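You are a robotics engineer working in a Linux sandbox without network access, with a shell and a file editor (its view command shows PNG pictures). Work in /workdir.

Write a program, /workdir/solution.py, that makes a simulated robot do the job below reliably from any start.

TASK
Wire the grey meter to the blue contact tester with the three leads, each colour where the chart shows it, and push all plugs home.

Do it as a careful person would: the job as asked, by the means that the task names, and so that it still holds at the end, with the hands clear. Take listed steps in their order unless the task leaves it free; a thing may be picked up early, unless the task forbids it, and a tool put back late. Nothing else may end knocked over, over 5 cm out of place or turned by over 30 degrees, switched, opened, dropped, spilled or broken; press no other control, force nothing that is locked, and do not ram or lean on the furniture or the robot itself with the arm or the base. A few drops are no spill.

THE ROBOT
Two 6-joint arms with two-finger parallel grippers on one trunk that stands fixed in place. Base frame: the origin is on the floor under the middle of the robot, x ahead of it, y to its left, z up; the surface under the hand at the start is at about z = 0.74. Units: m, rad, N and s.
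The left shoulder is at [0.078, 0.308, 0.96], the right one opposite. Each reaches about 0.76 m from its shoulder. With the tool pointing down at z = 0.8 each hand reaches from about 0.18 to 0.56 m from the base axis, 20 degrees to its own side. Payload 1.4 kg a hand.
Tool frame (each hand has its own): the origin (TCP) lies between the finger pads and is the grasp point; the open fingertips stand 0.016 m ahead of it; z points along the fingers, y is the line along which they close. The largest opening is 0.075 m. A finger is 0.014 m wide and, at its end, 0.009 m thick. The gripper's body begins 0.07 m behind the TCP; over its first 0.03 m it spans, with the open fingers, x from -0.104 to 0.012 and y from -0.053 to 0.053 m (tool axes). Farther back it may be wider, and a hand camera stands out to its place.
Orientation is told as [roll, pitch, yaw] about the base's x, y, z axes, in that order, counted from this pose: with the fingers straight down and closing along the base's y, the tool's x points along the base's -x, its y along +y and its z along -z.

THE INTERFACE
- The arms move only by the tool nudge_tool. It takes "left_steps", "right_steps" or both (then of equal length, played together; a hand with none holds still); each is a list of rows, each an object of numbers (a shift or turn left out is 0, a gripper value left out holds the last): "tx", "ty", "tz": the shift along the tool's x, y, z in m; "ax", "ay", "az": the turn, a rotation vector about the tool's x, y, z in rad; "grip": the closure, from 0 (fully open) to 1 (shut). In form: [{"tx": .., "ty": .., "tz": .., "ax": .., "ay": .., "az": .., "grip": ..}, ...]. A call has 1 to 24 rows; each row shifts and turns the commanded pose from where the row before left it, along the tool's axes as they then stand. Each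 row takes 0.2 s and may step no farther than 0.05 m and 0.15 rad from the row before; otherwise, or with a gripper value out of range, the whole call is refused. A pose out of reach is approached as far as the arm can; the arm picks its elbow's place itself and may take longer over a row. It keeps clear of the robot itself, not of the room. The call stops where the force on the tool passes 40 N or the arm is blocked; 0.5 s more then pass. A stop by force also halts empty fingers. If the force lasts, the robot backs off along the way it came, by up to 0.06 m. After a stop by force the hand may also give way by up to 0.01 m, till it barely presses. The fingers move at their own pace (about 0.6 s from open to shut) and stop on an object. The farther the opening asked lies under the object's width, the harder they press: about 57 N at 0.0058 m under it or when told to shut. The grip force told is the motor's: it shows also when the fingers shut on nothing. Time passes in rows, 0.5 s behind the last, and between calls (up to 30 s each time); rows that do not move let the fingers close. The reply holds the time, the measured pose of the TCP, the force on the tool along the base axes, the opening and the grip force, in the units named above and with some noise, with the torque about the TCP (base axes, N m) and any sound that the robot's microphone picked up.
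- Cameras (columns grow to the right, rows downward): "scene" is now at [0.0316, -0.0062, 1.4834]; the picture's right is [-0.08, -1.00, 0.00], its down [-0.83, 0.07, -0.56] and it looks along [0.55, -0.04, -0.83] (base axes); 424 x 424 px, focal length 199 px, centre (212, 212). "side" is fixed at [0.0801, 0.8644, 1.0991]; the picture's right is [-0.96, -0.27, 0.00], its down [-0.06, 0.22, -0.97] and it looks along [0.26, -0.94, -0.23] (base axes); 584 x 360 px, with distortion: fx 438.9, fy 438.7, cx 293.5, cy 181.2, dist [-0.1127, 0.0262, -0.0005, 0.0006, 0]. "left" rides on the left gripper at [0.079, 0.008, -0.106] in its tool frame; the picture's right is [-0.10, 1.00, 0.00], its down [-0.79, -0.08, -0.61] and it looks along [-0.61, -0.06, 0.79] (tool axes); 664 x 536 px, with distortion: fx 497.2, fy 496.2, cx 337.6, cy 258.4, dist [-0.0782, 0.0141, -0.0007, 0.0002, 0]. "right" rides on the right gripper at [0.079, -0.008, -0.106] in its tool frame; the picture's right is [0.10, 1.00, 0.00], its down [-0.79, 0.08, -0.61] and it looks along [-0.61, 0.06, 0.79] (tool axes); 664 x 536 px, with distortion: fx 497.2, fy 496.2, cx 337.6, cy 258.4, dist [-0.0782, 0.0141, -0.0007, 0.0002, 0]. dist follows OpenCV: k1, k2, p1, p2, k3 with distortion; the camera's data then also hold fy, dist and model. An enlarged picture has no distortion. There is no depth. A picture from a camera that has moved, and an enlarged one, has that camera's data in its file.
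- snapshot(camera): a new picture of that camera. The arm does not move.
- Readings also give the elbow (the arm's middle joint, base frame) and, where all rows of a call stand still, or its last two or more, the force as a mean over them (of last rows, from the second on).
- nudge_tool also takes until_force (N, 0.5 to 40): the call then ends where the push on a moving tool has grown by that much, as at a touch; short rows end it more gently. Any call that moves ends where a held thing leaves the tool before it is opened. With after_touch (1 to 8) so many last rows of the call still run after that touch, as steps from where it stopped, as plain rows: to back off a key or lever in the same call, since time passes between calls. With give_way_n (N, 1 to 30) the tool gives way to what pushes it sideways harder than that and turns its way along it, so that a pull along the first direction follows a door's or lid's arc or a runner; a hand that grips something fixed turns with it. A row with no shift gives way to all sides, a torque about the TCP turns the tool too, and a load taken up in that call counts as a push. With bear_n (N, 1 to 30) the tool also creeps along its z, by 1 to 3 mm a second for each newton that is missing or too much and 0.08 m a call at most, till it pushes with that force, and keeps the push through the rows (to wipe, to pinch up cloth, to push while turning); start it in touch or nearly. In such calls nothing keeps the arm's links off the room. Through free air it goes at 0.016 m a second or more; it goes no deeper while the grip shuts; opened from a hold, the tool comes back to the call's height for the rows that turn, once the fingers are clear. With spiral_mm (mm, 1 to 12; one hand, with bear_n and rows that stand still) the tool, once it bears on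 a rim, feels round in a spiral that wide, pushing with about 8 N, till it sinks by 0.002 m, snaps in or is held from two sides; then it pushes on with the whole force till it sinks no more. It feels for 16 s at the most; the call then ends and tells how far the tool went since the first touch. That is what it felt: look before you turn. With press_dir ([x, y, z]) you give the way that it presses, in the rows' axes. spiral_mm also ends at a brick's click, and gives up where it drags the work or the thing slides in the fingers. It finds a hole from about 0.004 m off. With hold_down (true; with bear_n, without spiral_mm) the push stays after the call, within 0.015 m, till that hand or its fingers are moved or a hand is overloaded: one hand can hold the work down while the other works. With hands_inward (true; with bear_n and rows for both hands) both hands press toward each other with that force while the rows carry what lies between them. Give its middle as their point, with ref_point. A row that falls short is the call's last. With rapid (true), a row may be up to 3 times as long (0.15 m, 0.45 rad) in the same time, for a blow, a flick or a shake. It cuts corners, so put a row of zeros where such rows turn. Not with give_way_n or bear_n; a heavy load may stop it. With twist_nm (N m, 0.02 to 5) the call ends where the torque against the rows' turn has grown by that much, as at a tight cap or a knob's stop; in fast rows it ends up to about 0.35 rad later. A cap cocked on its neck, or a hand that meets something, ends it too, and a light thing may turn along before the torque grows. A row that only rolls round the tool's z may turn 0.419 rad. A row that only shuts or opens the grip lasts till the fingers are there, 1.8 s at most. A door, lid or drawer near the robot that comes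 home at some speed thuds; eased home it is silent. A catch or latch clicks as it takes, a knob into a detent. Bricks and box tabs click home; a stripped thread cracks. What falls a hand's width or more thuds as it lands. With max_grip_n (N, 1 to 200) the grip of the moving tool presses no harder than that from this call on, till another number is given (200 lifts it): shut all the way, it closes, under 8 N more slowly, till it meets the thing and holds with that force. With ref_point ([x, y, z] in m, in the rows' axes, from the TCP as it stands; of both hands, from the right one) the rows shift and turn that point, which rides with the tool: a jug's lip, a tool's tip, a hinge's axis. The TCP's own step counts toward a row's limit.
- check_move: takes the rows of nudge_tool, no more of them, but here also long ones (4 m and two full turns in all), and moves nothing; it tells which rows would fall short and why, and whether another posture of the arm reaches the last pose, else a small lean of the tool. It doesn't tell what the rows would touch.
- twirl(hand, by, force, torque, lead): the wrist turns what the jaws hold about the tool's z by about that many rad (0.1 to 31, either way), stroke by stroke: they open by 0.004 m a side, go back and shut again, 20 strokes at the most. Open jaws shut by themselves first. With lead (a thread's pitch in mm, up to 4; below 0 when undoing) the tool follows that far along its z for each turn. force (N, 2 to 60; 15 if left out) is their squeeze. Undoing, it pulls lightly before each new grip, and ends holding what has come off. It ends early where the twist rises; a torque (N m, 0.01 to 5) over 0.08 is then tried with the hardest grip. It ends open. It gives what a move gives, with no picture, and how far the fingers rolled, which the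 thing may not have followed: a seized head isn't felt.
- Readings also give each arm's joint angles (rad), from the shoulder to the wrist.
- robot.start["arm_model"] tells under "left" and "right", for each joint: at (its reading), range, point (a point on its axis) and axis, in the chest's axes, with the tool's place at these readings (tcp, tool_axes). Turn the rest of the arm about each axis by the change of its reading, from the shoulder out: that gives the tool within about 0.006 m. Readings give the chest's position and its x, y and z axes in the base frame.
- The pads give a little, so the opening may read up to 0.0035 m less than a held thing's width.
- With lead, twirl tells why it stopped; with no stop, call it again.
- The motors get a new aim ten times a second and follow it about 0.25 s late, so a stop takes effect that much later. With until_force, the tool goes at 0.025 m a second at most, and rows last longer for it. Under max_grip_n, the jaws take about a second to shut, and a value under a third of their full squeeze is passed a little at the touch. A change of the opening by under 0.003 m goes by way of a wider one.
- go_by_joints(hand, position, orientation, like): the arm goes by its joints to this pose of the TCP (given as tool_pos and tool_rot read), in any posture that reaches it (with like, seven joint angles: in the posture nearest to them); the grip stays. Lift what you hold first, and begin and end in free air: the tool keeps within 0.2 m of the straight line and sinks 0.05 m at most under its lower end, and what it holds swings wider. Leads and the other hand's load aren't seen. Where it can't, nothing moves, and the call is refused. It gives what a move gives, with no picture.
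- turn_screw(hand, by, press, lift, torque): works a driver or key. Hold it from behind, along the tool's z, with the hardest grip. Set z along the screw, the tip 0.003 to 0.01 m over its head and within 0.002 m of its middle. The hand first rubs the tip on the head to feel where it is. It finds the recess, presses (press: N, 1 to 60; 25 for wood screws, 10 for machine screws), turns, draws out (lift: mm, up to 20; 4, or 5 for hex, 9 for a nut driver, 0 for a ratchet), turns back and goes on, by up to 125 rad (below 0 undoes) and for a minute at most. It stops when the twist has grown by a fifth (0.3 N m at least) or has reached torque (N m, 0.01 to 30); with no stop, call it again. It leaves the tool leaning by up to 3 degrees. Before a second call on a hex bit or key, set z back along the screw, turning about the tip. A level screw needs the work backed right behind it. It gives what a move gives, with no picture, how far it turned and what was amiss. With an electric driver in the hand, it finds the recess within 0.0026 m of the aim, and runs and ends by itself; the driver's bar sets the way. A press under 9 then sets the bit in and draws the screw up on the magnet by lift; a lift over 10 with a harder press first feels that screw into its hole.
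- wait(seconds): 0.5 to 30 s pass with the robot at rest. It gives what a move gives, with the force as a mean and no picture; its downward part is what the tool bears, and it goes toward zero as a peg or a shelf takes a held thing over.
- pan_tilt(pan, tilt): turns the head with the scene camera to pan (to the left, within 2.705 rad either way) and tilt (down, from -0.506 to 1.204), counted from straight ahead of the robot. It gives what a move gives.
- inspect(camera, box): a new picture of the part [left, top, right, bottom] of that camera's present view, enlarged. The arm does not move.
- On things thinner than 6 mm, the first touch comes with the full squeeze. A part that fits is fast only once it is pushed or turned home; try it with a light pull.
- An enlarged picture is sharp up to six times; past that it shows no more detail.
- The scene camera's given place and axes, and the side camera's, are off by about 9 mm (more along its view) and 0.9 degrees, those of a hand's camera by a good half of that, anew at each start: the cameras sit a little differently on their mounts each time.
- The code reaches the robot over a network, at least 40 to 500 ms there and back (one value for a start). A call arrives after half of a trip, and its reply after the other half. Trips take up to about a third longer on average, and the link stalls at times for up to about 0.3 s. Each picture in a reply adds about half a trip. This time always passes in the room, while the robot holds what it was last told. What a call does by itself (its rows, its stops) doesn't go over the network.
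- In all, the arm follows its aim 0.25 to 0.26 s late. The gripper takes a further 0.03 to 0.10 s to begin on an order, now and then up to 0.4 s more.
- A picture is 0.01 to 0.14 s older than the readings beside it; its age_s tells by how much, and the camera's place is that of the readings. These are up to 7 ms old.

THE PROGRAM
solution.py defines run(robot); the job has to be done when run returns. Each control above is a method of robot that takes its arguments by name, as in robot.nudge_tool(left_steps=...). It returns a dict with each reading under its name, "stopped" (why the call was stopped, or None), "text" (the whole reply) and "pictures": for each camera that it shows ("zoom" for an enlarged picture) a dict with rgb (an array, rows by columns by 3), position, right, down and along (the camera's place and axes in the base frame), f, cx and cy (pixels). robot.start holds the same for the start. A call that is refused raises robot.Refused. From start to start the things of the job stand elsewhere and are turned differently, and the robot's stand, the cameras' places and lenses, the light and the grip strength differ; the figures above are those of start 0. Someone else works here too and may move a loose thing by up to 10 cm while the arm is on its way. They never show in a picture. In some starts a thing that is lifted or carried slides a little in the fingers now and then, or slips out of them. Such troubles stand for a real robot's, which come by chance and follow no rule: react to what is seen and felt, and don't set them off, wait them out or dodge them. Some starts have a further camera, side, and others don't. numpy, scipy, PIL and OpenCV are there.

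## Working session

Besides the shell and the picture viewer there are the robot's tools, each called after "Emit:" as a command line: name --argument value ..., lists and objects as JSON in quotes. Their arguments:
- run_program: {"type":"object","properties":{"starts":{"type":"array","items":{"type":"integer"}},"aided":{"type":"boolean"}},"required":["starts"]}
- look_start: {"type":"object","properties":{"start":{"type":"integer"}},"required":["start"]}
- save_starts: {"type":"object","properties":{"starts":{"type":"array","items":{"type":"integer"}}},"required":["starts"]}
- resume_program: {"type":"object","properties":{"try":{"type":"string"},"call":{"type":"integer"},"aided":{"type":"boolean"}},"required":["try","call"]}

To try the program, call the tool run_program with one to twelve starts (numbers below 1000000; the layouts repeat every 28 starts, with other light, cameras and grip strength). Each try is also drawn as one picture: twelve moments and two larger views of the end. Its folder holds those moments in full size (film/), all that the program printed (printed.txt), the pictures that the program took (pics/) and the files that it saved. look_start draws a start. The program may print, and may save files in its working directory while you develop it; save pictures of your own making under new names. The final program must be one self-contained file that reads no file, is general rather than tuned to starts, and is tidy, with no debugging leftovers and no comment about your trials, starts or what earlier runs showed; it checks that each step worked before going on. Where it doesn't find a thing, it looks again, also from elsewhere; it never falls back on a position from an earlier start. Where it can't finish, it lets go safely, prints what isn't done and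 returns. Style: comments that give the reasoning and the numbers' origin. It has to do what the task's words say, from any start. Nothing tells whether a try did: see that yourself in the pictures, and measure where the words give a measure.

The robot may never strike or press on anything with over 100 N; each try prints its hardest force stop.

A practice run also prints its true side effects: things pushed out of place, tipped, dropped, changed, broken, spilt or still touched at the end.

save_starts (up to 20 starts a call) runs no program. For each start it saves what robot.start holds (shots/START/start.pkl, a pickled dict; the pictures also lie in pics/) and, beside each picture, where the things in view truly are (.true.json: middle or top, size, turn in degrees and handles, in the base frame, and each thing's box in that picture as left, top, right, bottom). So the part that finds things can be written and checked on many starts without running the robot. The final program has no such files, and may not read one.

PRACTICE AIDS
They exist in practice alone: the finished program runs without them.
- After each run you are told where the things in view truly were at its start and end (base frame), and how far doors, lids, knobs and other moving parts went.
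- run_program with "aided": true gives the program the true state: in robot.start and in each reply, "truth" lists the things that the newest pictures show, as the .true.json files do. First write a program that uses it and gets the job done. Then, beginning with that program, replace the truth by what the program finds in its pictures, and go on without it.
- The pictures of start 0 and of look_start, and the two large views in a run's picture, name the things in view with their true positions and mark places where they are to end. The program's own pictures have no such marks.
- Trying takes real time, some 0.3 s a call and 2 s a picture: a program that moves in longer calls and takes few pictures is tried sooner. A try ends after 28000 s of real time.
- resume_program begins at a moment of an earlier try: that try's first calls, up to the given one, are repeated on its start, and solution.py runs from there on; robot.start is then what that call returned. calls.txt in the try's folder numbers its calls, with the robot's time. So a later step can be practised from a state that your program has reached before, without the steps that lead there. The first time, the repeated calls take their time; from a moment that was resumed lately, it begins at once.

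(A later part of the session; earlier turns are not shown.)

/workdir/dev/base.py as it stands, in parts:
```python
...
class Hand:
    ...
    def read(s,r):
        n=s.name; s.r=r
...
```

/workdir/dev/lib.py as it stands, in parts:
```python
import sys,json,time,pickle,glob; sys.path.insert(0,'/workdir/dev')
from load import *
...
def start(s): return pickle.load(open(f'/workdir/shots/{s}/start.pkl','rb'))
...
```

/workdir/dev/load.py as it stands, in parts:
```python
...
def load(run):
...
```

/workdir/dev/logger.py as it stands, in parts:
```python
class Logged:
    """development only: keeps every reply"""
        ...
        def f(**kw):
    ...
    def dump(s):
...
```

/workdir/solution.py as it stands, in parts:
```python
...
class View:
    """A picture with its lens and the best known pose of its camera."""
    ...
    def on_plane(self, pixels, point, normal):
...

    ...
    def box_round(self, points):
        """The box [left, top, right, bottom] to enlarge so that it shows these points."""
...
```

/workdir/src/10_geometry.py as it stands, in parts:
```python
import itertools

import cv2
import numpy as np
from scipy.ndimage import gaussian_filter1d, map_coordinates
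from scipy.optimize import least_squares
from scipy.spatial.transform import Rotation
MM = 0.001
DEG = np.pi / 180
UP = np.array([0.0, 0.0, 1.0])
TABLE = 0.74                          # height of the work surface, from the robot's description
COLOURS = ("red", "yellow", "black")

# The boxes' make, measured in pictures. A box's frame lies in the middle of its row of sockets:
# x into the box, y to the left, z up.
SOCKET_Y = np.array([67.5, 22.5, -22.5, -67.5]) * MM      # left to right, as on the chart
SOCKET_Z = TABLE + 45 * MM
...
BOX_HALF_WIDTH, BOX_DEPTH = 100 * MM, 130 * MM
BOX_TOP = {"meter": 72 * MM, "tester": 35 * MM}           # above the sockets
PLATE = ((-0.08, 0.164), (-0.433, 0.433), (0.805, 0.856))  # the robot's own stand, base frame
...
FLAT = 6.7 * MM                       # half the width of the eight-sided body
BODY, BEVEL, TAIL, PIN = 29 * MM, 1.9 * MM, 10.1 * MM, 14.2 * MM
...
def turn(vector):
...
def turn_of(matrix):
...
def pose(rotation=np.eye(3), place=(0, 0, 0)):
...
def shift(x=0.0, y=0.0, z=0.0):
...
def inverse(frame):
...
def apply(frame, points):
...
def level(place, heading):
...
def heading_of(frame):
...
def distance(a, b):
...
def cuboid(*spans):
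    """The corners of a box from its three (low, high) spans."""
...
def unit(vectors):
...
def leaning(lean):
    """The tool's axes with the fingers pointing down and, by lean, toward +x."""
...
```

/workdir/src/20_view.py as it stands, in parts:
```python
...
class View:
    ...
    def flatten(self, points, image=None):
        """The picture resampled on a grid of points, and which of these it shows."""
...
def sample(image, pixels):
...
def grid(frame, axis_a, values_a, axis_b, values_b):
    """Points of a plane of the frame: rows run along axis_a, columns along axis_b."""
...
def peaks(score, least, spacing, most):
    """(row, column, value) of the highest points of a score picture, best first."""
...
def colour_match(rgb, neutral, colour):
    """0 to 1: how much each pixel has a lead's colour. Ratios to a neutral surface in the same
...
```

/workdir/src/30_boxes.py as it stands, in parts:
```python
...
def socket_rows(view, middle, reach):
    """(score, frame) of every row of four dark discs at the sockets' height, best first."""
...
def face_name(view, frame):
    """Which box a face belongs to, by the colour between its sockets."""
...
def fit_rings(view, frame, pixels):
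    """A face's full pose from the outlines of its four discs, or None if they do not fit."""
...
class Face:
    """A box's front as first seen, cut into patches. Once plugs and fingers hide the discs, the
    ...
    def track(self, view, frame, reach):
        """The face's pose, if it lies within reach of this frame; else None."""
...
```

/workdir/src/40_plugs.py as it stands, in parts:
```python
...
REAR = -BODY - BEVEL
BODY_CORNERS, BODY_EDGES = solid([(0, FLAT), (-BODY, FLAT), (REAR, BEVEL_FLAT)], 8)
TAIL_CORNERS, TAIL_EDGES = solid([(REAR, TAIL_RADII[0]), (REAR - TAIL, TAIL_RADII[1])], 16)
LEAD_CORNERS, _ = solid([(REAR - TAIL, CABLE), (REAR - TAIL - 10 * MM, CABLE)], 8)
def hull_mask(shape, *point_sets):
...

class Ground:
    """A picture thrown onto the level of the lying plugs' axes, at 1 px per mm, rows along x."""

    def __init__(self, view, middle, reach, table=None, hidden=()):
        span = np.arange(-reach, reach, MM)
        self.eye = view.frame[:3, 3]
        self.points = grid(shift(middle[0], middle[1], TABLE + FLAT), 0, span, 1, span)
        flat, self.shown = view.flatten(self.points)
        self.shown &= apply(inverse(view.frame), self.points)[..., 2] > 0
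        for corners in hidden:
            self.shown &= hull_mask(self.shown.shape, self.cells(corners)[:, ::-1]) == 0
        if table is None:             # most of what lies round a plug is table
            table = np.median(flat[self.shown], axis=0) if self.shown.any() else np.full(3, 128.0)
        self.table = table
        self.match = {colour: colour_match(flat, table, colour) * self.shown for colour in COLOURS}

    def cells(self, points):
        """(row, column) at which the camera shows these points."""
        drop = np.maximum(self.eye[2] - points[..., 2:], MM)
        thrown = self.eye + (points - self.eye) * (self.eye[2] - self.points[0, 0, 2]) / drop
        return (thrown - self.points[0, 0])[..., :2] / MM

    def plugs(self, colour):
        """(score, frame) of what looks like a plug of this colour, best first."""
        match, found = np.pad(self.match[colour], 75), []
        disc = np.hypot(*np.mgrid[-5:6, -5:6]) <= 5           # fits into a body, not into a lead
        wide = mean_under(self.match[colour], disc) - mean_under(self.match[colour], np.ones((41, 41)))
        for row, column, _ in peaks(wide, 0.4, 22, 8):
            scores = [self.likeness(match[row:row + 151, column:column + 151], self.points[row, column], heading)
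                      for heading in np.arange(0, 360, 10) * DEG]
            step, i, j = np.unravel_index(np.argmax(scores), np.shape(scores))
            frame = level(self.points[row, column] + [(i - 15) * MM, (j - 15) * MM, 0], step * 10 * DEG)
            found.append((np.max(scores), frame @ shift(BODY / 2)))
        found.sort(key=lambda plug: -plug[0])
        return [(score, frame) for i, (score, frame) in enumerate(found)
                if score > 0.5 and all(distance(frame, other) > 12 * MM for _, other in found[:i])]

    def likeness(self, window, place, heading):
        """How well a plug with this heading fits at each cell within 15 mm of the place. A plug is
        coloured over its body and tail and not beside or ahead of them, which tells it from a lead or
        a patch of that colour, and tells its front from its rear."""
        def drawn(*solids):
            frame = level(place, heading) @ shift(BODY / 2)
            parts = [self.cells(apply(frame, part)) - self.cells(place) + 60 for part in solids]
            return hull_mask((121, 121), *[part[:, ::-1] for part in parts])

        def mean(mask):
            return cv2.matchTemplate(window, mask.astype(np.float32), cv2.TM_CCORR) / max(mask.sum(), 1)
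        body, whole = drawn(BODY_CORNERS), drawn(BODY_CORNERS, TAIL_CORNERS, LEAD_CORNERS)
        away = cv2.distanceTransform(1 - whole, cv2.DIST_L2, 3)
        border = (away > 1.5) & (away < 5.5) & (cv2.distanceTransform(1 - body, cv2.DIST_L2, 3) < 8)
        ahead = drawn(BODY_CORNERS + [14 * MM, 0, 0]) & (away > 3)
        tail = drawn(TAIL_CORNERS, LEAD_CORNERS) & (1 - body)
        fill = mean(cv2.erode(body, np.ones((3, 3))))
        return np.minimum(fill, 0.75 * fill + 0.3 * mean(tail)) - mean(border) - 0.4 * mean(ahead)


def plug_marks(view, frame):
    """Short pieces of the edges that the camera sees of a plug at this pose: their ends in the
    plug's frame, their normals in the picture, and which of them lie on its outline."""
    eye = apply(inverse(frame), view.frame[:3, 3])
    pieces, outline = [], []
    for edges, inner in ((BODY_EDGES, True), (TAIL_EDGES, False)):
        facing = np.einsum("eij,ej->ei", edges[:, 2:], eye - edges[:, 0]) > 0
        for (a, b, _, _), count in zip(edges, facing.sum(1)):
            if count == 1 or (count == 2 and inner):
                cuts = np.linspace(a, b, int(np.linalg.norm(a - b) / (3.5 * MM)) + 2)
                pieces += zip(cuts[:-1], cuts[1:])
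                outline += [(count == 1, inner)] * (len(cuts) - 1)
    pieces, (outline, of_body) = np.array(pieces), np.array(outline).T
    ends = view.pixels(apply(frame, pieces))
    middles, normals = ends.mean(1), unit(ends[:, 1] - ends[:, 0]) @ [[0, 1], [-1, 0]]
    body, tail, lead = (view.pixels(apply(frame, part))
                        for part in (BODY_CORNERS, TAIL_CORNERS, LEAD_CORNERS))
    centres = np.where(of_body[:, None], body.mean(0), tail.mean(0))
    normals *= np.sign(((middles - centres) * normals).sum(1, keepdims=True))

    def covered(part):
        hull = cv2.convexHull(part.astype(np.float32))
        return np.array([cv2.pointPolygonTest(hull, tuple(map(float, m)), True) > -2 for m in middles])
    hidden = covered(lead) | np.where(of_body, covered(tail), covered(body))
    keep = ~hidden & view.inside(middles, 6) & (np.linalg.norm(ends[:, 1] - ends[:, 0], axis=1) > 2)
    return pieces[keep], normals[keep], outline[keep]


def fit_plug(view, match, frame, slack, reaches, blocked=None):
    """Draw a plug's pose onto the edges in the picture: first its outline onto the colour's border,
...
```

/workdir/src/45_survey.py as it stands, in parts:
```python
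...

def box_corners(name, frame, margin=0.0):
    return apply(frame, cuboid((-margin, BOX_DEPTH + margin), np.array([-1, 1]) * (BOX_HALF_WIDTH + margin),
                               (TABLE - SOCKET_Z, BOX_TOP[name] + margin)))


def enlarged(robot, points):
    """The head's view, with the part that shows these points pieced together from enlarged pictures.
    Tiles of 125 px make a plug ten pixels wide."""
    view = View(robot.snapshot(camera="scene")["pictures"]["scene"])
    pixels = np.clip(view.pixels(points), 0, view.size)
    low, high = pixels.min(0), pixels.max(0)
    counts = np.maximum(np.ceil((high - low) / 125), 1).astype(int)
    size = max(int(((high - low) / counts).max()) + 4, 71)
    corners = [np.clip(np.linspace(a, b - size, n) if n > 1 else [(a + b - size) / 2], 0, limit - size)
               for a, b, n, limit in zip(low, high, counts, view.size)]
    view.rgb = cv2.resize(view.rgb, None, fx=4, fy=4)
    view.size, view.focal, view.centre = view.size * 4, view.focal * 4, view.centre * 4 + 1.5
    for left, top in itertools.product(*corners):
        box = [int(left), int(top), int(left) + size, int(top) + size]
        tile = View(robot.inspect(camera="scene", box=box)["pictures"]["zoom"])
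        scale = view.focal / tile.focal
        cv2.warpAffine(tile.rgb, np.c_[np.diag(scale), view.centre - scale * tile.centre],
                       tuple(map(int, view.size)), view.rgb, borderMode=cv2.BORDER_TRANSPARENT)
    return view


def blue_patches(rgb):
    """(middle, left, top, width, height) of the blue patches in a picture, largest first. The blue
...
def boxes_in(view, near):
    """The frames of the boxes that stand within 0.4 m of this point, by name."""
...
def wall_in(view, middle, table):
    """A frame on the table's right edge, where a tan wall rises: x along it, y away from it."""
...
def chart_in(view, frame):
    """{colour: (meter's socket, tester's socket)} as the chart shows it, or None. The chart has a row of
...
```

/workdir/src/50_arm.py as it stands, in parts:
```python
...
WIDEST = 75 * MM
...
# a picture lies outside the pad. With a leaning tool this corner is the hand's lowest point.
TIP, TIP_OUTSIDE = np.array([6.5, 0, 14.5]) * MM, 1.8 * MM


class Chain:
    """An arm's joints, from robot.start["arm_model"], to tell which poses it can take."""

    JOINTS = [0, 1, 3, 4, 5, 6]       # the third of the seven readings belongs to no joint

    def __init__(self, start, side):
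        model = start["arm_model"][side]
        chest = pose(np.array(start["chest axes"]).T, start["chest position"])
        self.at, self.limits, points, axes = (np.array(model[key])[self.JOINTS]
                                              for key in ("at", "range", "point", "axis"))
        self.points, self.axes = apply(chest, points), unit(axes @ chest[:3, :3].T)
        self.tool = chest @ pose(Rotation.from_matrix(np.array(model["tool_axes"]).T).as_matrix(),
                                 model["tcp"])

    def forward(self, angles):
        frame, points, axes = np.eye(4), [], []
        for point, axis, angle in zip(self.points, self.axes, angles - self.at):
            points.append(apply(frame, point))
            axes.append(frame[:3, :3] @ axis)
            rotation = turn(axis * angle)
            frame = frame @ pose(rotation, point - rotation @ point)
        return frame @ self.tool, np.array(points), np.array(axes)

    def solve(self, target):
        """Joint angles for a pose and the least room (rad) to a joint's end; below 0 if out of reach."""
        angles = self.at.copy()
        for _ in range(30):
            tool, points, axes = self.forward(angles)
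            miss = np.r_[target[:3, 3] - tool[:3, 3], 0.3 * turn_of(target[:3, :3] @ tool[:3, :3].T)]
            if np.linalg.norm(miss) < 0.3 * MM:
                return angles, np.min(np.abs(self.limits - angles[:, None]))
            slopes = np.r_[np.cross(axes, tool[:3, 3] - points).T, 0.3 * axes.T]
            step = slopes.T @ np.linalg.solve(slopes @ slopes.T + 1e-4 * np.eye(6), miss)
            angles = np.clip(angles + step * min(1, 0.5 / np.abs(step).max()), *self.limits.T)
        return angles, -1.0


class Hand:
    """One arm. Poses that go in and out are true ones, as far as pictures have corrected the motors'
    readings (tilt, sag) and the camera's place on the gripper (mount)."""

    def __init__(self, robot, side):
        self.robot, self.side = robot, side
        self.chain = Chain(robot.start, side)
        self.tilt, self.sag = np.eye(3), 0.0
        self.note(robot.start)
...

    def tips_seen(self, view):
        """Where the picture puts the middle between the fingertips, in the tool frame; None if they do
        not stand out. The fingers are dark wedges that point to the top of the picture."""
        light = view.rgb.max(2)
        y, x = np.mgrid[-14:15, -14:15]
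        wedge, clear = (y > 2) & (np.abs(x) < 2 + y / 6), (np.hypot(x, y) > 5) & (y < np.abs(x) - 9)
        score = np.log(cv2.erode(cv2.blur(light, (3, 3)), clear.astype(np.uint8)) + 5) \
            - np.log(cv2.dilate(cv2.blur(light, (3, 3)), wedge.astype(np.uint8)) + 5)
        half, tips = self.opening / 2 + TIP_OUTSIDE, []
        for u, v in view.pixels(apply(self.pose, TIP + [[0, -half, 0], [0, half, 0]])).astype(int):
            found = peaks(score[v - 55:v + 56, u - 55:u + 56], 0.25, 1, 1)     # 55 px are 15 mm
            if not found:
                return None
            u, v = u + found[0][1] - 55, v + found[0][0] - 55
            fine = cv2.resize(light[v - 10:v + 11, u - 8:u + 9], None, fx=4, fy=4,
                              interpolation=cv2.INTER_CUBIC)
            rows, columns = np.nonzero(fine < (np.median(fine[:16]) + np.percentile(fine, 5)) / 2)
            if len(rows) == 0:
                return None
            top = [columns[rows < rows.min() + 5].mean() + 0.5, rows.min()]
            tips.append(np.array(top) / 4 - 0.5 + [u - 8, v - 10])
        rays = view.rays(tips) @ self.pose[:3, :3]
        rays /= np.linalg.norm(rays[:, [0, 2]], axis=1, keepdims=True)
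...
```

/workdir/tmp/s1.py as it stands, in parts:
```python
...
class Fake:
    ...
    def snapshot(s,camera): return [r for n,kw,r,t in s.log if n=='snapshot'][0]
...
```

```bash
cd /workdir && python3 - <<'E'
import re
p='src/40_plugs.py'; s=open(p).read()
a=s.index('class Ground:'); b=s.index('def plug_marks')
s=s[:a]+'''class Ground:
    """A picture thrown onto the level of the lying plugs' axes, at 1 px per mm, rows along x."""

    def __init__(self, view, middle, reach, room):
        span = np.arange(-reach, reach, MM)
        self.eye = view.frame[:3, 3]
        self.points = grid(shift(middle[0], middle[1], TABLE + FLAT), 0, span, 1, span)
        flat, self.shown = view.flatten(self.points)
        self.shown &= room.on_table(self.points) & ((self.points - self.eye) @ view.frame[:3, 2] > 0)
        for corners in room.screens():
            if corners[:, 2].max() < self.eye[2] or np.all((corners - self.eye) @ view.frame[:3, 2] > 0):
                self.shown &= hull_mask(self.shown.shape, self.cells(corners)[:, ::-1]) == 0
        # Most of what lies round a plug is table.
        self.table = np.median(flat[self.shown], axis=0) if self.shown.any() else np.full(3, 128.0)
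        self.match = {colour: colour_match(flat, self.table, colour) * self.shown for colour in COLOURS}

    def cells(self, points):
        """(row, column) at which the camera shows these points."""
        height = self.eye[2] - self.points[0, 0, 2]
        drop = np.maximum(self.eye[2] - points[..., 2:], height / 20)
        return (self.eye + (points - self.eye) * height / drop - self.points[0, 0])[..., :2] / MM

    def plugs(self, colour):
        """(score, frame) of what looks like a plug of this colour, best first."""
        match, found = np.pad(self.match[colour], 75), []
        # 9 mm fit into a plug's body and not into a lead.
        wide = cv2.blur(self.match[colour], (9, 9)) - cv2.blur(self.match[colour], (41, 41))
        for row, column, _ in peaks(wide, 0.4, 22, 8):
            scores = [self.likeness(match[row:row + 151, column:column + 151], self.points[row, column], heading)
                      for heading in np.arange(0, 360, 10) * DEG]
            step, i, j = np.unravel_index(np.argmax(scores), np.shape(scores))
            frame = level(self.points[row, column] + [(i - 15) * MM, (j - 15) * MM, 0], step * 10 * DEG)
            found.append((np.max(scores), frame @ shift(BODY / 2)))
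        found.sort(key=lambda plug: -plug[0])
        return [(score, frame) for i, (score, frame) in enumerate(found)
                if score > 0.5 and all(distance(frame, other) > 12 * MM for _, other in found[:i])]

    def likeness(self, window, place, heading):
        """How well a plug with this heading fits at each cell within 15 mm of the place. A plug is
        coloured over its body and tail and not beside or ahead of them, which tells it from a lead or
        a patch of that colour, and tells its front from its rear."""
        frame, shifted = level(place, heading) @ shift(BODY / 2), sliding_window_view(window, (31, 31))

        def drawn(*solids):
            parts = [self.cells(apply(frame, part)) - self.cells(place) + 60 for part in solids]
            return hull_mask((121, 121), *[part[:, ::-1] for part in parts])

        def mean(mask):
            rows, columns = np.nonzero(mask)
            return shifted[rows[::3], columns[::3]].sum(0) / max(len(rows[::3]), 1)
        body, whole = drawn(BODY_CORNERS), drawn(BODY_CORNERS, TAIL_CORNERS, LEAD_CORNERS)
        away = cv2.distanceTransform(1 - whole, cv2.DIST_L2, 3)
        border = (away > 1.5) & (away < 5.5) & (cv2.distanceTransform(1 - body, cv2.DIST_L2, 3) < 8)
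        ahead = drawn(BODY_CORNERS + [14 * MM, 0, 0]) & (away > 3)
        tail = drawn(TAIL_CORNERS, LEAD_CORNERS) & (1 - body)
        fill = mean(cv2.erode(body, np.ones((3, 3))))
        return np.minimum(fill, 0.75 * fill + 0.3 * mean(tail)) - mean(border) - 0.4 * mean(ahead)

    def litter(self, frame, spans):
        """The share of a patch of table, with these x and y spans in the frame, that leads and plugs cover."""
        cells = self.cells(grid(frame, 0, np.arange(*spans[0], MM), 1, np.arange(*spans[1], MM)))
        return sum(sample(match, cells[..., ::-1]).mean() for match in self.match.values())


'''+s[b:]
open(p,'w').write(s)

p='src/10_geometry.py'; s=open(p).read()
s=s.replace('import numpy as np\n','import numpy as np\nfrom numpy.lib.stride_tricks import sliding_window_view\n')
open(p,'w').write(s)

p='src/50_arm.py'; s=open(p).read()
a=s.index('class Chain:'); b=s.index('class Hand:')
s=s[:a]+'''class Chain:
    """An arm's joints, from robot.start["arm_model"]: one upright axis, three parallel ones that work in
    an upright plane, and two that meet in the wrist's centre in that plane."""

    JOINTS = [0, 1, 3, 4, 5, 6]       # the third of the seven readings belongs to no joint

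    def __init__(self, start, side):
        model = start["arm_model"][side]
        chest = pose(np.array(start["chest axes"]).T, start["chest position"])
        self.at, self.limits, points, axes = (np.array(model[key])[self.JOINTS]
                                              for key in ("at", "range", "point", "axis"))
        self.points, self.axes = apply(chest, points), unit(axes @ chest[:3, :3].T)
        self.tool = chest @ pose(Rotation.from_matrix(np.array(model["tool_axes"]).T).as_matrix(),
                                 model["tcp"])
        wrist = self.points[5] + self.axes[5] * (self.axes[5] @ (self.points[4] - self.points[5]))
        self.wrist = apply(inverse(self.tool), wrist)
        self.lengths = np.linalg.norm(np.diff([*self.points[1:4], wrist], axis=0), axis=1)
        self.zero = 0.0
        self.zero = self.at - self.solve([self.tool])[0][0]

    def forward(self, angles):
        """The tool's pose, and a point and the direction of each axis."""
        frame, points, axes = np.eye(4), [], []
        for point, axis, angle in zip(self.points, self.axes, angles - self.at):
            points.append(apply(frame, point))
            axes.append(frame[:3, :3] @ axis)
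            rotation = turn(axis * angle)
            frame = frame @ pose(rotation, point - rotation @ point)
        return frame @ self.tool, np.array(points), np.array(axes)

    def solve(self, tools):
        """For each pose: the joint angles, the least room (rad) to a joint's end, which is below 0 out of
        reach, and points along the arm from the elbow to the wrist."""
        def dot(a, b):
            return (a * b).sum(-1)
        tools, (upper, fore, last) = np.asarray(tools), self.lengths
        wrist = tools[:, :3, :3] @ self.wrist + tools[:, :3, 3]
        out = unit((wrist - self.points[0]) * [1, 1, 0])
        side = np.cross(UP, out)
        lateral = dot(tools[:, :3, 2], side)
        down = unit(tools[:, :3, 2] - lateral[:, None] * side)
        ahead, offset = np.cross(down, side), self.points[1] - self.points[0]
        shoulder, knuckle = self.points[0] + out * np.hypot(*offset[:2]) + UP * offset[2], wrist - last * down
        span = np.linalg.norm(knuckle - shoulder, axis=1)
        bend = np.arccos(np.clip((span ** 2 - upper ** 2 - fore ** 2) / (2 * upper * fore), -1, 1))
        rise = np.arctan2((knuckle - shoulder)[:, 2], dot(knuckle - shoulder, out)) \\
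            + np.arctan2(fore * np.sin(bend), upper + fore * np.cos(bend))
        angles = self.zero + np.c_[np.arctan2(out[:, 1], out[:, 0]), -rise, bend,
                                   rise - bend + np.arctan2(dot(down, out), -down[:, 2]) * -1,
                                   -np.arcsin(np.clip(lateral, -1, 1)),
                                   np.arctan2(dot(ahead, tools[:, :3, 1]), -dot(ahead, tools[:, :3, 0]))]
        room = np.minimum(angles - self.limits[:, 0], self.limits[:, 1] - angles).min(1)
        elbow = shoulder + upper * (out * np.cos(rise)[:, None] + UP * np.sin(rise)[:, None])
        links = np.stack([*np.linspace(elbow, knuckle, 5), wrist], 1)
        # Near full stretch the elbow's angle says little: count 2 mm of spare length as 0.01 rad.
        return angles, np.minimum(room, (upper + fore - span) / 0.2), links


'''+s[b:]
s=s.replace("rise - bend + np.arctan2(dot(down, out), -down[:, 2]) * -1,","rise - bend - np.arctan2(dot(down, out), -down[:, 2]),")
open(p,'w').write(s)
E
cat > tmp/t4.py <<'E'
exec(open('dev/lib.py').read())
rng=np.random.default_rng(0)
for s in (0,20):
  for side in('left','right'):
    C=Chain(start(s),side); Q=rng.uniform([-1.2,-.3,.3,-1.4,.5,-1.9],[1.2,1.5,2.2,1.4,2.6,1.9],(300,6))
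    T=np.array([C.forward(q)[0] for q in Q]); t=time.time(); A,room,L=C.solve(T)
    e=np.abs(A-Q).max(1); print(np.percentile(e,[50,80,90,100]),room.min(),time.time()-t,C.lengths,C.wrist,C.zero)
    bad=e>.05; print(Q[bad][:2],A[bad][:2])
E
python3 tmp/t4.py; python3 - <<'E'
import sys; sys.path.insert(0,'/workdir/dev')
from load import *
log=load('009_start0')
for n,kw,r,t in log:
    if r.get('heard') or 'heard' in r['text']: print(n,{k:v for k,v in r.items() if k not in('pictures','text')}); print(r['text']); break
for run in ('010_start0','010_start8','010_start1'):
  for n,kw,r,t in load(run):
    if r.get('stopped'): print(repr(r['stopped'])); break
E
```

```text
[2.4069 3.2613 4.2182 6.2842] -4.201594852133072 0.0011546611785888672 [0.264  0.2523 0.074 ] [-0.044  -0.0001 -0.1663] [-0.7973  1.5706  0.2405  1.3307  1.5862 -0.7946]
[[ 0.3287  0.1856  0.3778 -1.3537  2.2079  1.5685]
 [ 0.2559  1.0131  1.3329  1.2182  2.2133 -1.8896]] [[-1.1269  0.1863  0.3764  4.93    0.9494 -2.3628]
 [-1.0538  1.0131  1.333   1.2182  0.9437  1.0949]]
[0.0004 0.0007 0.0013 6.2874] -4.266633934901284 0.0016019344329833984 [0.264  0.2523 0.0741] [-0.0439 -0.     -0.1663] [ 0.0004  1.5709  0.2403  1.3306  1.5709 -0.0001]
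[[ 1.0825 -0.2597  1.4912 -1.35    1.3022 -0.7123]
 [-0.3545  0.0317  0.3859 -0.4802  0.6319 -1.2316]] [[ 1.0824 -0.2592  1.4907  4.9332  1.3022 -0.7121]
 [-0.3548  0.0323  0.3854  5.8025  0.632  -1.2309]]
[2.1015 3.0805 3.4413 6.2834] -4.2675745898047115 0.0013031959533691406 [0.264  0.2523 0.074 ] [-0.0439 -0.0001 -0.1663] [ 0.0022  1.5709  0.2402  1.3304  1.5785 -0.004 ]
[[-0.6568  0.1318  1.0064 -1.0423  0.9091  1.207 ]
 [-0.5692 -0.1942  0.6226 -0.7082  0.8238 -0.6404]] [[ 0.6589  0.1321  1.0061 -1.0422  2.2402 -1.211 ]
 [-2.565  -0.2439  0.5923 -0.064   0.8331 -2.5122]]
[0.0002 0.0005 0.0011 6.2836] -4.265070920770324 0.0013523101806640625 [0.264  0.2523 0.074 ] [-0.044  -0.     -0.1664] [-0.      1.5711  0.2399  1.3306  1.5707 -0.0001]
[[-0.3129  0.2745  0.3497 -0.8228  1.0719  0.0217]
 [-0.9884  0.3243  0.8368 -1.3517  0.759  -0.156 ]] [[-0.313   0.2734  0.3519  5.4592  1.0719  0.0218]
 [-0.9885  0.324   0.8373  4.9311  0.759  -0.1558]]
nudge_tool {'stopped': None, 't': 59.1, 'left_tool_pos': [0.426, -0.0035, 0.8355], 'left_tool_rot': [0.0, -0.351, -1.307], 'left_ft_force': [-0.1, 0.3, -0.2], 'left_wrist_torque': [0.0, 0.01, -0.02], 'left_opening': 0.0751, 'left_gripper_force': 0.1, 'left_joint angles': [0.674, 0.756, 0.0, 1.356, 0.745, 1.365, -0.604], 'left_elbow': [0.2182, 0.1773, 1.1512], 'right_tool_pos': [0.4593, -0.1582, 0.7994], 'right_tool_rot': [0.065, -0.785, -0.138], 'right_ft_force': [-13.8, -0.2, 1.1], 'right_wrist_torque': [0.03, 0.01, -0.08], 'right_opening': 0.012, 'right_gripper_force': 57.0, 'right_joint angles': [0.429, 0.447, 0.0, 2.246, -0.281, 1.902, 0.414], 'right_elbow': [0.1803, -0.241, 1.1973], "right joints allow a turn about the tool's z of": [1.571, -0.698], 'chest position': [-0.0001, -0.0, 0.96], 'chest axes': [[1.0, 0.0, 0.0003], [0.0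, 1.0, 0.0], [-0.0003, 0.0, 1.0]], 'head pan, tilt': [-0.08, 0.983], 'heard': 'snap', 'truth': [{'name': 'black test lead', 'centre': [0.375, 0.013, 0.743], 'corners': [[0.385, -0.196, 0.748], [0.46, 0.205, 0.747], [0.418, 0.203, 0.742], [0.346, -0.181, 0.746]], 'top_z': 0.748}, {'name': 'black plug', 'centre': [0.485, 0.2, 0.747], 'size': [0.013, 0.013, 0.056], 'yaw': -101.0, 'tilt': 90, 'foot_top_z': [0.74, 0.753]}, {'name': 'black plug', 'centre': [0.41, -0.2, 0.747], 'size': [0.013, 0.013, 0.056], 'yaw': -99.0, 'tilt': 89, 'foot_top_z': [0.74, 0.754]}, {'name': 'yellow test lead', 'centre': [0.283, -0.105, 0.743], 'corners': [[0.313, -0.34, 0.742], [0.391, -0.344, 0.747], [0.329, 0.15, 0.748], [0.252, 0.13, 0.742]], 'top_z': 0.748}, {'name': 'yellow plug', 'centre': [0.355, 0.152, 0.747], 'size': [0.013, 0.013, 0.056], 'yaw': -85.0, 'tilt': 88, 'foot_top_z': [0.74, 0.755]}, {'name': 'yellow plug', 'centre': [0.417, -0.341, 0.747], 'size': [0.013, 0.013, 0.056], 'yaw': -83.0, 'tilt': 90, 'foot_top_z': [0.74, 0.753]}, {'name': 'red test lead', 'centre': [0.369, -0.015, 0.749], 'corners': [[0.35, -0.255, 0.748], [0.395, -0.252, 0.765], [0.462, 0.26, 0.747], [0.345, 0.241, 0.742]], 'top_z': 0.786}, {'name': 'red plug', 'centre': [0.488, 0.261, 0.747], 'size': [0.013, 0.013, 0.056], 'yaw': -88.0, 'tilt': 90, 'foot_top_z': [0.74, 0.753]}, {'name': 'red plug', 'centre': [0.474, -0.161, 0.787], 'size': [0.013, 0.013, 0.056], 'yaw': -94.0, 'tilt': 91, 'foot_top_z': [0.779, 0.794]}, {'name': 'blue contact tester', 'centre': [0.552, -0.187, 0.789], 'size': [0.2, 0.13, 0.098], 'yaw': -93.0, 'tilt': 0, 'foot_top_z': [0.74, 0.838]}, {'name': 'grey meter', 'centre': [0.562, 0.036, 0.798], 'size': [0.2, 0.13, 0.117], 'yaw': -85.0, 'tilt': 0, 'foot_top_z': [0.74, 0.857]}]}
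t: 59.1
left_tool_pos: [0.426, -0.0035, 0.8355]
left_tool_rot: [0.0, -0.351, -1.307]
left_ft_force: [-0.1, 0.3, -0.2]
left_wrist_torque: [0.0, 0.01, -0.02]
left_opening: 0.0751
left_gripper_force: 0.1
left_joint angles: [0.674, 0.756, 0.0, 1.356, 0.745, 1.365, -0.604]
left_elbow: [0.2182, 0.1773, 1.1512]
right_tool_pos: [0.4593, -0.1582, 0.7994]
right_tool_rot: [0.065, -0.785, -0.138]
right_ft_force: [-13.8, -0.2, 1.1]
right_wrist_torque: [0.03, 0.01, -0.08]
right_opening: 0.012
right_gripper_force: 57.0
right_joint angles: [0.429, 0.447, 0.0, 2.246, -0.281, 1.902, 0.414]
right_elbow: [0.1803, -0.241, 1.1973]
right joints allow a turn about the tool's z of: [1.571, -0.698]
chest position: [-0.0001, -0.0, 0.96]
chest axes: [[1.0, 0.0, 0.0003], [0.0, 1.0, 0.0], [-0.0003, 0.0, 1.0]]
head pan, tilt: [-0.08, 0.983]
heard: snap
'stopped in row 10 (right hand): the arm was blocked (forearm on something outside); the commanded pose is now the measured one'
'stopped in row 7 (right hand): the arm was blocked (forearm on something outside); the commanded pose is now the measured one'
'stopped in row 16 (right hand): the arm was blocked (forearm on something outside); the commanded pose is now the measured one'
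```

```bash
cd /workdir && python3 - <<'E'
p='src/50_arm.py'; s=open(p).read()
s=s.replace('''        self.zero = 0.0
        self.zero = self.at''','''        # The two arms are mirror images: some of their axes point the other way.
        side = np.cross(UP, wrist - self.points[0])
        usual = [UP, side, side, side, np.cross(side, wrist - self.points[3]), self.tool[:3, 2]]
        self.signs, self.zero = np.sign((self.axes * usual).sum(1)), 0.0
        self.zero = self.at''')
a=s.index('        angles = self.zero + np.c_['); b=s.index('        room = np.minimum(angles')
s=s[:a]+'''        angles = self.zero + self.signs * np.c_[
            np.arctan2(out[:, 1], out[:, 0]), -rise, bend, rise - bend - np.arctan2(dot(down, out), -down[:, 2]),
            -np.arcsin(np.clip(lateral, -1, 1)),
            np.arctan2(dot(ahead, tools[:, :3, 1]), -dot(ahead, tools[:, :3, 0]))]
        angles = (angles + np.pi) % (2 * np.pi) - np.pi
'''+s[b:]
open(p,'w').write(s)
E
python3 tmp/t4.py | grep -v '^ \[\|^\[\['; python3 -c "
import pickle
s=pickle.load(open('shots/0/start.pkl','rb')); print(s['arm_model']['left']['range'],s['arm_model']['left']['axis'])"
```

```text
[0.0002 0.0004 0.0008 3.3981] -0.9733438839680644 0.0013914108276367188 [0.264  0.2523 0.074 ] [-0.044  -0.0001 -0.1663] [-0.0007  1.5706  0.2405  1.3307  1.5707 -0.0002]
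[0.0004 0.0007 0.0011 3.1421] -0.7966861992041765 0.0010597705841064453 [0.264  0.2523 0.0741] [-0.0439 -0.     -0.1663] [ 0.0004  1.5709  0.2403  1.3306  1.5709 -0.0001]
[0.0002 0.0004 0.0007 3.1484] -0.6852482349094235 0.001009225845336914 [0.264  0.2523 0.074 ] [-0.0439 -0.0001 -0.1663] [-0.0001  1.5709  0.2402  1.3304  1.5707 -0.0001]
[0.0002 0.0005 0.001  3.1416] -0.37349347645667974 0.0009703636169433594 [0.264  0.2523 0.074 ] [-0.044  -0.     -0.1664] [-0.      1.5711  0.2399  1.3306  1.5707 -0.0001]
[[-2.58309, 3.01942], [-1.53589, 2.05949], [0.0, 0.0], [0.03491, 3.05433], [-1.53589, 1.53589], [0.03491, 3.10669], [-2.05949, 2.05949]] [[0.0, 0.0, -1.0], [-0.3884, 0.9215, 0.0], [0.0, 0.0, 0.0], [-0.3884, 0.9215, 0.0], [-0.3884, 0.9215, 0.0], [0.9215, 0.3884, 0.0027], [0.0005, -0.0082, 1.0]]
```

```bash
cd /workdir && python3 - <<'E'
p='src/50_arm.py'; s=open(p).read()
s=s.replace('''        side = np.cross(UP, wrist - self.points[0])
        usual = [UP, side, side, side, np.cross(side, wrist - self.points[3]), self.tool[:3, 2]]''','''        across = np.cross(UP, wrist - self.points[0])
        usual = [UP, across, across, across, np.cross(across, wrist - self.points[3]), self.tool[:3, 2]]''')
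s=s.replace('''TIP, TIP_OUTSIDE = np.array([6.5, 0, 14.5]) * MM, 1.8 * MM
''','''TIP, TIP_OUTSIDE = np.array([6.5, 0, 14.5]) * MM, 1.8 * MM
# N m per rad, from the joints' give under a known push. The wrist is soft: 10 N turn it by 9 degrees.
STIFFNESS = np.array([350, 250, 350, 13, 13.5, 12])


class Trouble(Exception):
    """A step did not work."""
''')
a=s.index('class Hand:'); b=s.index('    def tips_seen')
s=s[:a]+'''class Hand:
    """One arm. Poses that go in and out are true ones, as far as pictures have corrected the motors'
    readings (tilt, sag) and the camera's place on the gripper (mount)."""

    def __init__(self, robot, side):
        self.robot, self.side = robot, side
        self.chain = Chain(robot.start, side)
        self.tilt, self.sag, self.levelled = np.eye(3), 0.0, False
        self.note(robot.start)
        self.aim = self.read
        self.mount = inverse(self.read) @ View(robot.start["pictures"][side]).frame
        self.mount_known = False
        self.held = None              # the pose of a held plug in the tool frame

    def note(self, reply):
        rotation = Rotation.from_euler("xyz", reply[self.side + "_tool_rot"]).as_matrix()
        self.read = pose(rotation @ leaning(0), reply[self.side + "_tool_pos"])
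        self.opening = reply[self.side + "_opening"]
        self.force = np.array(reply[self.side + "_ft_force"])
        self.heard = str(reply.get("heard", ""))

    @property
    def pose(self):
        return pose(self.tilt @ self.read[:3, :3], self.read[:3, 3] - UP * self.sag)

    def as_read(self, true):
        read = np.array(true)
        read[..., :3, :3] = self.tilt.T @ read[..., :3, :3]
        read[..., 2, 3] += self.sag
        return read

    def level_on(self, seen, heading):
        """Correct the readings by a box's face, which in truth stands upright at the sockets' height with
        this heading. Returns the face's frame as the corrected hand sees it."""
        fix, tool = turn(UP * heading) @ seen[:3, :3].T, self.pose[:3, 3]
        place = tool + fix @ (seen[:3, 3] - tool)
        self.tilt, self.sag, self.levelled = fix @ self.tilt, self.sag + place[2] - SOCKET_Z, True
        return level([*place[:2], SOCKET_Z], heading)

    def send(self, rows):
        for first in range(0, len(rows), 24):
            reply = self.robot.nudge_tool(**{self.side + "_steps": rows[first:first + 24]})
            self.note(reply)
            if reply["stopped"]:
                self.aim = self.read  # after a stop the robot aims at where the tool stands
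                raise Trouble(f"the {self.side} arm was {reply['stopped']}")

    def steer(self, aims, step):
        """Lead the aim through these aims in straight legs, by rows of at most this step."""
        rows, start = [], self.aim
        for aim in aims:
            swing, way = turn_of(start[:3, :3].T @ aim[:3, :3]), aim[:3, 3] - start[:3, 3]
            count = int(max(np.linalg.norm(way) / step, np.linalg.norm(swing) / min(8 * step, 0.14))) + 1
            for i in range(count):
                along = (start[:3, :3] @ turn(swing * i / count)).T @ way
                rows.append(dict(zip(("tx", "ty", "tz", "ax", "ay", "az"),
                                     map(float, np.r_[along, swing] / count))))
            start = aim
        self.send(rows)
        self.aim = start

    def move(self, *poses, step=15 * MM):
        self.steer(self.as_read(poses), step)
        if distance(self.aim, self.read) > 25 * MM:           # it rests up to 10 mm off in free air
            self.aim = self.read
            raise Trouble(f"the {self.side} arm did not get where it was sent")

    def nudge(self, way):
        """Shift the aim along the base axes, keeping whatever lead it has on the tool."""
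        self.steer([shift(*way) @ self.aim], 5 * MM)

    def settle(self, target, within):
        """Joint friction leaves the tool some millimetres off its aim: work that off, unless it touches."""
        self.steer([shift(*(self.aim - self.read)[:3, 3]) @ self.as_read(target)], 10 * MM)
        for _ in range(6):
            miss = target[:3, 3] - self.pose[:3, 3]
            if np.linalg.norm(miss) < within or np.linalg.norm(self.force) > 9:
                break
            self.nudge(0.7 * np.clip(miss, -4 * MM, 4 * MM))

    def lower(self, target):
        """Bring the fingertips down until they just touch the table, near this pose."""
        self.settle(shift(z=3 * MM) @ target, 0.7 * MM)
        free = min(self.force[2], 2)
        for _ in range(9):
            miss = target[:3, 3] - self.pose[:3, 3]
            if miss[2] > 2 * MM or self.force[2] > free + 5:
                break
            self.nudge([*0.5 * miss[:2], -MM])
        self.nudge(0.5 * MM * UP)

    def press(self, target, point, force, lead):
        """Aim so that the tool stands at the target while this point of it pushes with this force: each
        joint is sent ahead by as much as it gives under its share of the load."""
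        aim = self.as_read(target)
        angles = self.chain.solve([aim])[0][0]
        tool, points, axes = self.chain.forward(angles)
        ahead = self.chain.forward(angles + np.cross(axes, point - points) @ force / STIFFNESS)[0]
        self.steer([shift(*lead) @ ahead @ inverse(tool) @ aim], 4 * MM)

    def grip(self, opening):
        self.send([{"grip": float(1 - opening / WIDEST)}])

    def look(self, at=None):
        """A picture of the hand's camera; enlarged to the points at, if these are given."""
        if at is None:
            reply = self.robot.snapshot(camera=self.side)
        else:
            box = View(self.robot.start["pictures"][self.side], self.pose @ self.mount).box_round(at)
            reply = self.robot.inspect(camera=self.side, box=box)
        picture = reply["pictures"][self.side if at is None else "zoom"]
        if self.side + "_tool_pos" in reply:
            self.note(reply)
        return View(picture, self.pose @ self.mount)

    def find_mount(self, view):
        """The camera sits up to a centimetre off its given place: the fingertips in its picture tell."""
        tips = None if self.mount_known else self.tips_seen(view)
        if tips is not None:
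            self.mount, self.mount_known = shift(*(TIP - tips)) @ self.mount, True

'''+s[b:]
s=s.replace('''        light = view.rgb.max(2)
        y, x = np.mgrid[-14:15''','''        light = view.rgb.max(2)
        smooth = np.log(cv2.blur(light, (3, 3)) + 5)
        y, x = np.mgrid[-14:15''')
s=s.replace('''        score = np.log(cv2.erode(cv2.blur(light, (3, 3)), clear.astype(np.uint8)) + 5) \\
            - np.log(cv2.dilate(cv2.blur(light, (3, 3)), wedge.astype(np.uint8)) + 5)
''','''        score = cv2.erode(smooth, clear.astype(np.uint8), borderType=cv2.BORDER_REPLICATE) \\
            - cv2.dilate(smooth, wedge.astype(np.uint8), borderType=cv2.BORDER_REPLICATE)
''')
open(p,'w').write(s)

p='src/30_boxes.py'; s=open(p).read()
s=s.rstrip('\n')+'''

    def search(self, view, frame):
        """The face's rough pose after its box was shifted by up to 0.12 m and turned by up to 25 degrees
        from this frame; None if the picture does not show it."""
        def details(image):           # light and shade over more than a letter's width do not count
            return np.clip(image - cv2.GaussianBlur(image, (0, 0), 4), -25, 25)
        pattern = details(cv2.resize(self.image, None, fx=1 / 6, fy=1 / 6, interpolation=cv2.INTER_AREA))
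        heights = self.heights[3] - 2 * MM * np.arange(-25, pattern.shape[0] + 25)
        widths = self.widths[3] - 2 * MM * np.arange(-65, pattern.shape[1] + 65)
        pixels = 2 * MM * view.focal[0] / distance(frame, view.frame)
        grey, best = cv2.GaussianBlur(view.rgb.mean(2), (0, 0), 0.4 * pixels), (0.35, None)
        for depth, heading in itertools.product(np.arange(-120, 121, 20) * MM, np.arange(-24, 25, 6) * DEG):
            plane = frame @ level([depth, 0, 0], heading)
            flat = details(view.flatten(grid(plane, 2, heights, 1, widths), grey)[0])
            _, score, _, (column, row) = cv2.minMaxLoc(cv2.matchTemplate(flat, pattern, cv2.TM_CCOEFF_NORMED))
            if score > best[0]:
                best = score, plane @ shift(0, (65 - column) * 2 * MM, (25 - row) * 2 * MM)
        return best[1]


'''
open(p,'w').write(s)
E
cat > src/55_room.py <<'E'
# ---------------------------------------------------------------- the room

def skin(*spans):
    """Points about 12 mm apart on a cuboid whose spans are given in mm."""
    lines = [np.linspace(low, high, int((high - low) / 12) + 2) for low, high in spans]
    points = np.array(list(itertools.product(*lines)))
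    return points[np.any((points == points.min(0)) | (points == points.max(0)), axis=1)] * MM


# The hand in the tool frame, from the robot's description, from pictures and from where it touches. A
# finger widens in steps toward its root; its y counts from its pad.
FINGER = np.vstack([skin((-7, 7), (0, 9), (8.3, 14.5)), skin((-34.5, 7), (0, 15), (-12.8, 8.3)),
                    skin((-57.4, 9), (0, 24), (-35, -12.8)), skin((-94, 12), (0, 28), (-70, -35))])
PALM = np.vstack([skin((-104, 12), (-53, 53), (-100, -70)), skin((-77, -11), (-33, 33), (-200, -100)),
                  skin((-11, 70), (-15, 15), (-135, -105)), skin((70, 102), (-25, 25), (-131, -99))])
ARM_RADII = np.array([60, 50, 45, 45, 45, 45]) * MM       # elbow, along the forearm, wrist
PLUG = cuboid((REAR - TAIL, PIN), (-FLAT, FLAT), (-FLAT, FLAT))


def hand_points(opening):
    finger = FINGER + [0, opening / 2, 0]
    return np.vstack([finger, finger * [1, -1, 1], PALM])


class Room:
    """What stands where, as far as it is known, and how the arms can move in it."""

    def __init__(self, hands):
        self.shoulders = [hand.chain.points[0] for hand in hands]
        self.boxes, self.faces = {}, {}
        self.middle = None            # on the table between the boxes' fronts, x toward the chart
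        self.wall = None
        self.seated = set()           # the jobs that are done

    def socket(self, job):
        return self.boxes[job.box] @ shift(y=SOCKET_Y[job.socket])

    def on_table(self, points):
        """The table is about 0.8 m wide, and reaches from the plate to just behind the boxes."""
        depth, width = apply(inverse(self.middle), points)[..., 0], apply(inverse(self.wall), points)[..., 1]
        return (depth > -0.34) & (depth < 0.16) & (width > 3 * MM) & (width < 0.85)

    def screens(self):
        """The corners of things that hide the table behind them."""
        return [box_corners(name, frame, 3 * MM) for name, frame in self.boxes.items()] \
            + [apply(self.socket(job), PLUG * 1.4) for job in self.seated]

    def obstacles(self):
        """(frame, spans) of everything that the arms have to keep off, except the table."""
        wide, high = (-2, 2), (-1, 2)
        found = [(np.eye(4), PLATE), (self.wall, (wide, (-1, 0), high)), (self.middle, ((0.18, 1), wide, high))]
        found += [(shift(*place[:2]), ((-0.05, 0.05), (-0.05, 0.05), (0.85, 1.0))) for place in self.shoulders]
        found += [(frame, box_spans(name)) for name, frame in self.boxes.items()]
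        found += [(self.socket(job), ((REAR - TAIL, 0), (-FLAT, FLAT), (-FLAT, FLAT))) for job in self.seated]
        return found

    def margins(self, hand, poses, opening, held=None):
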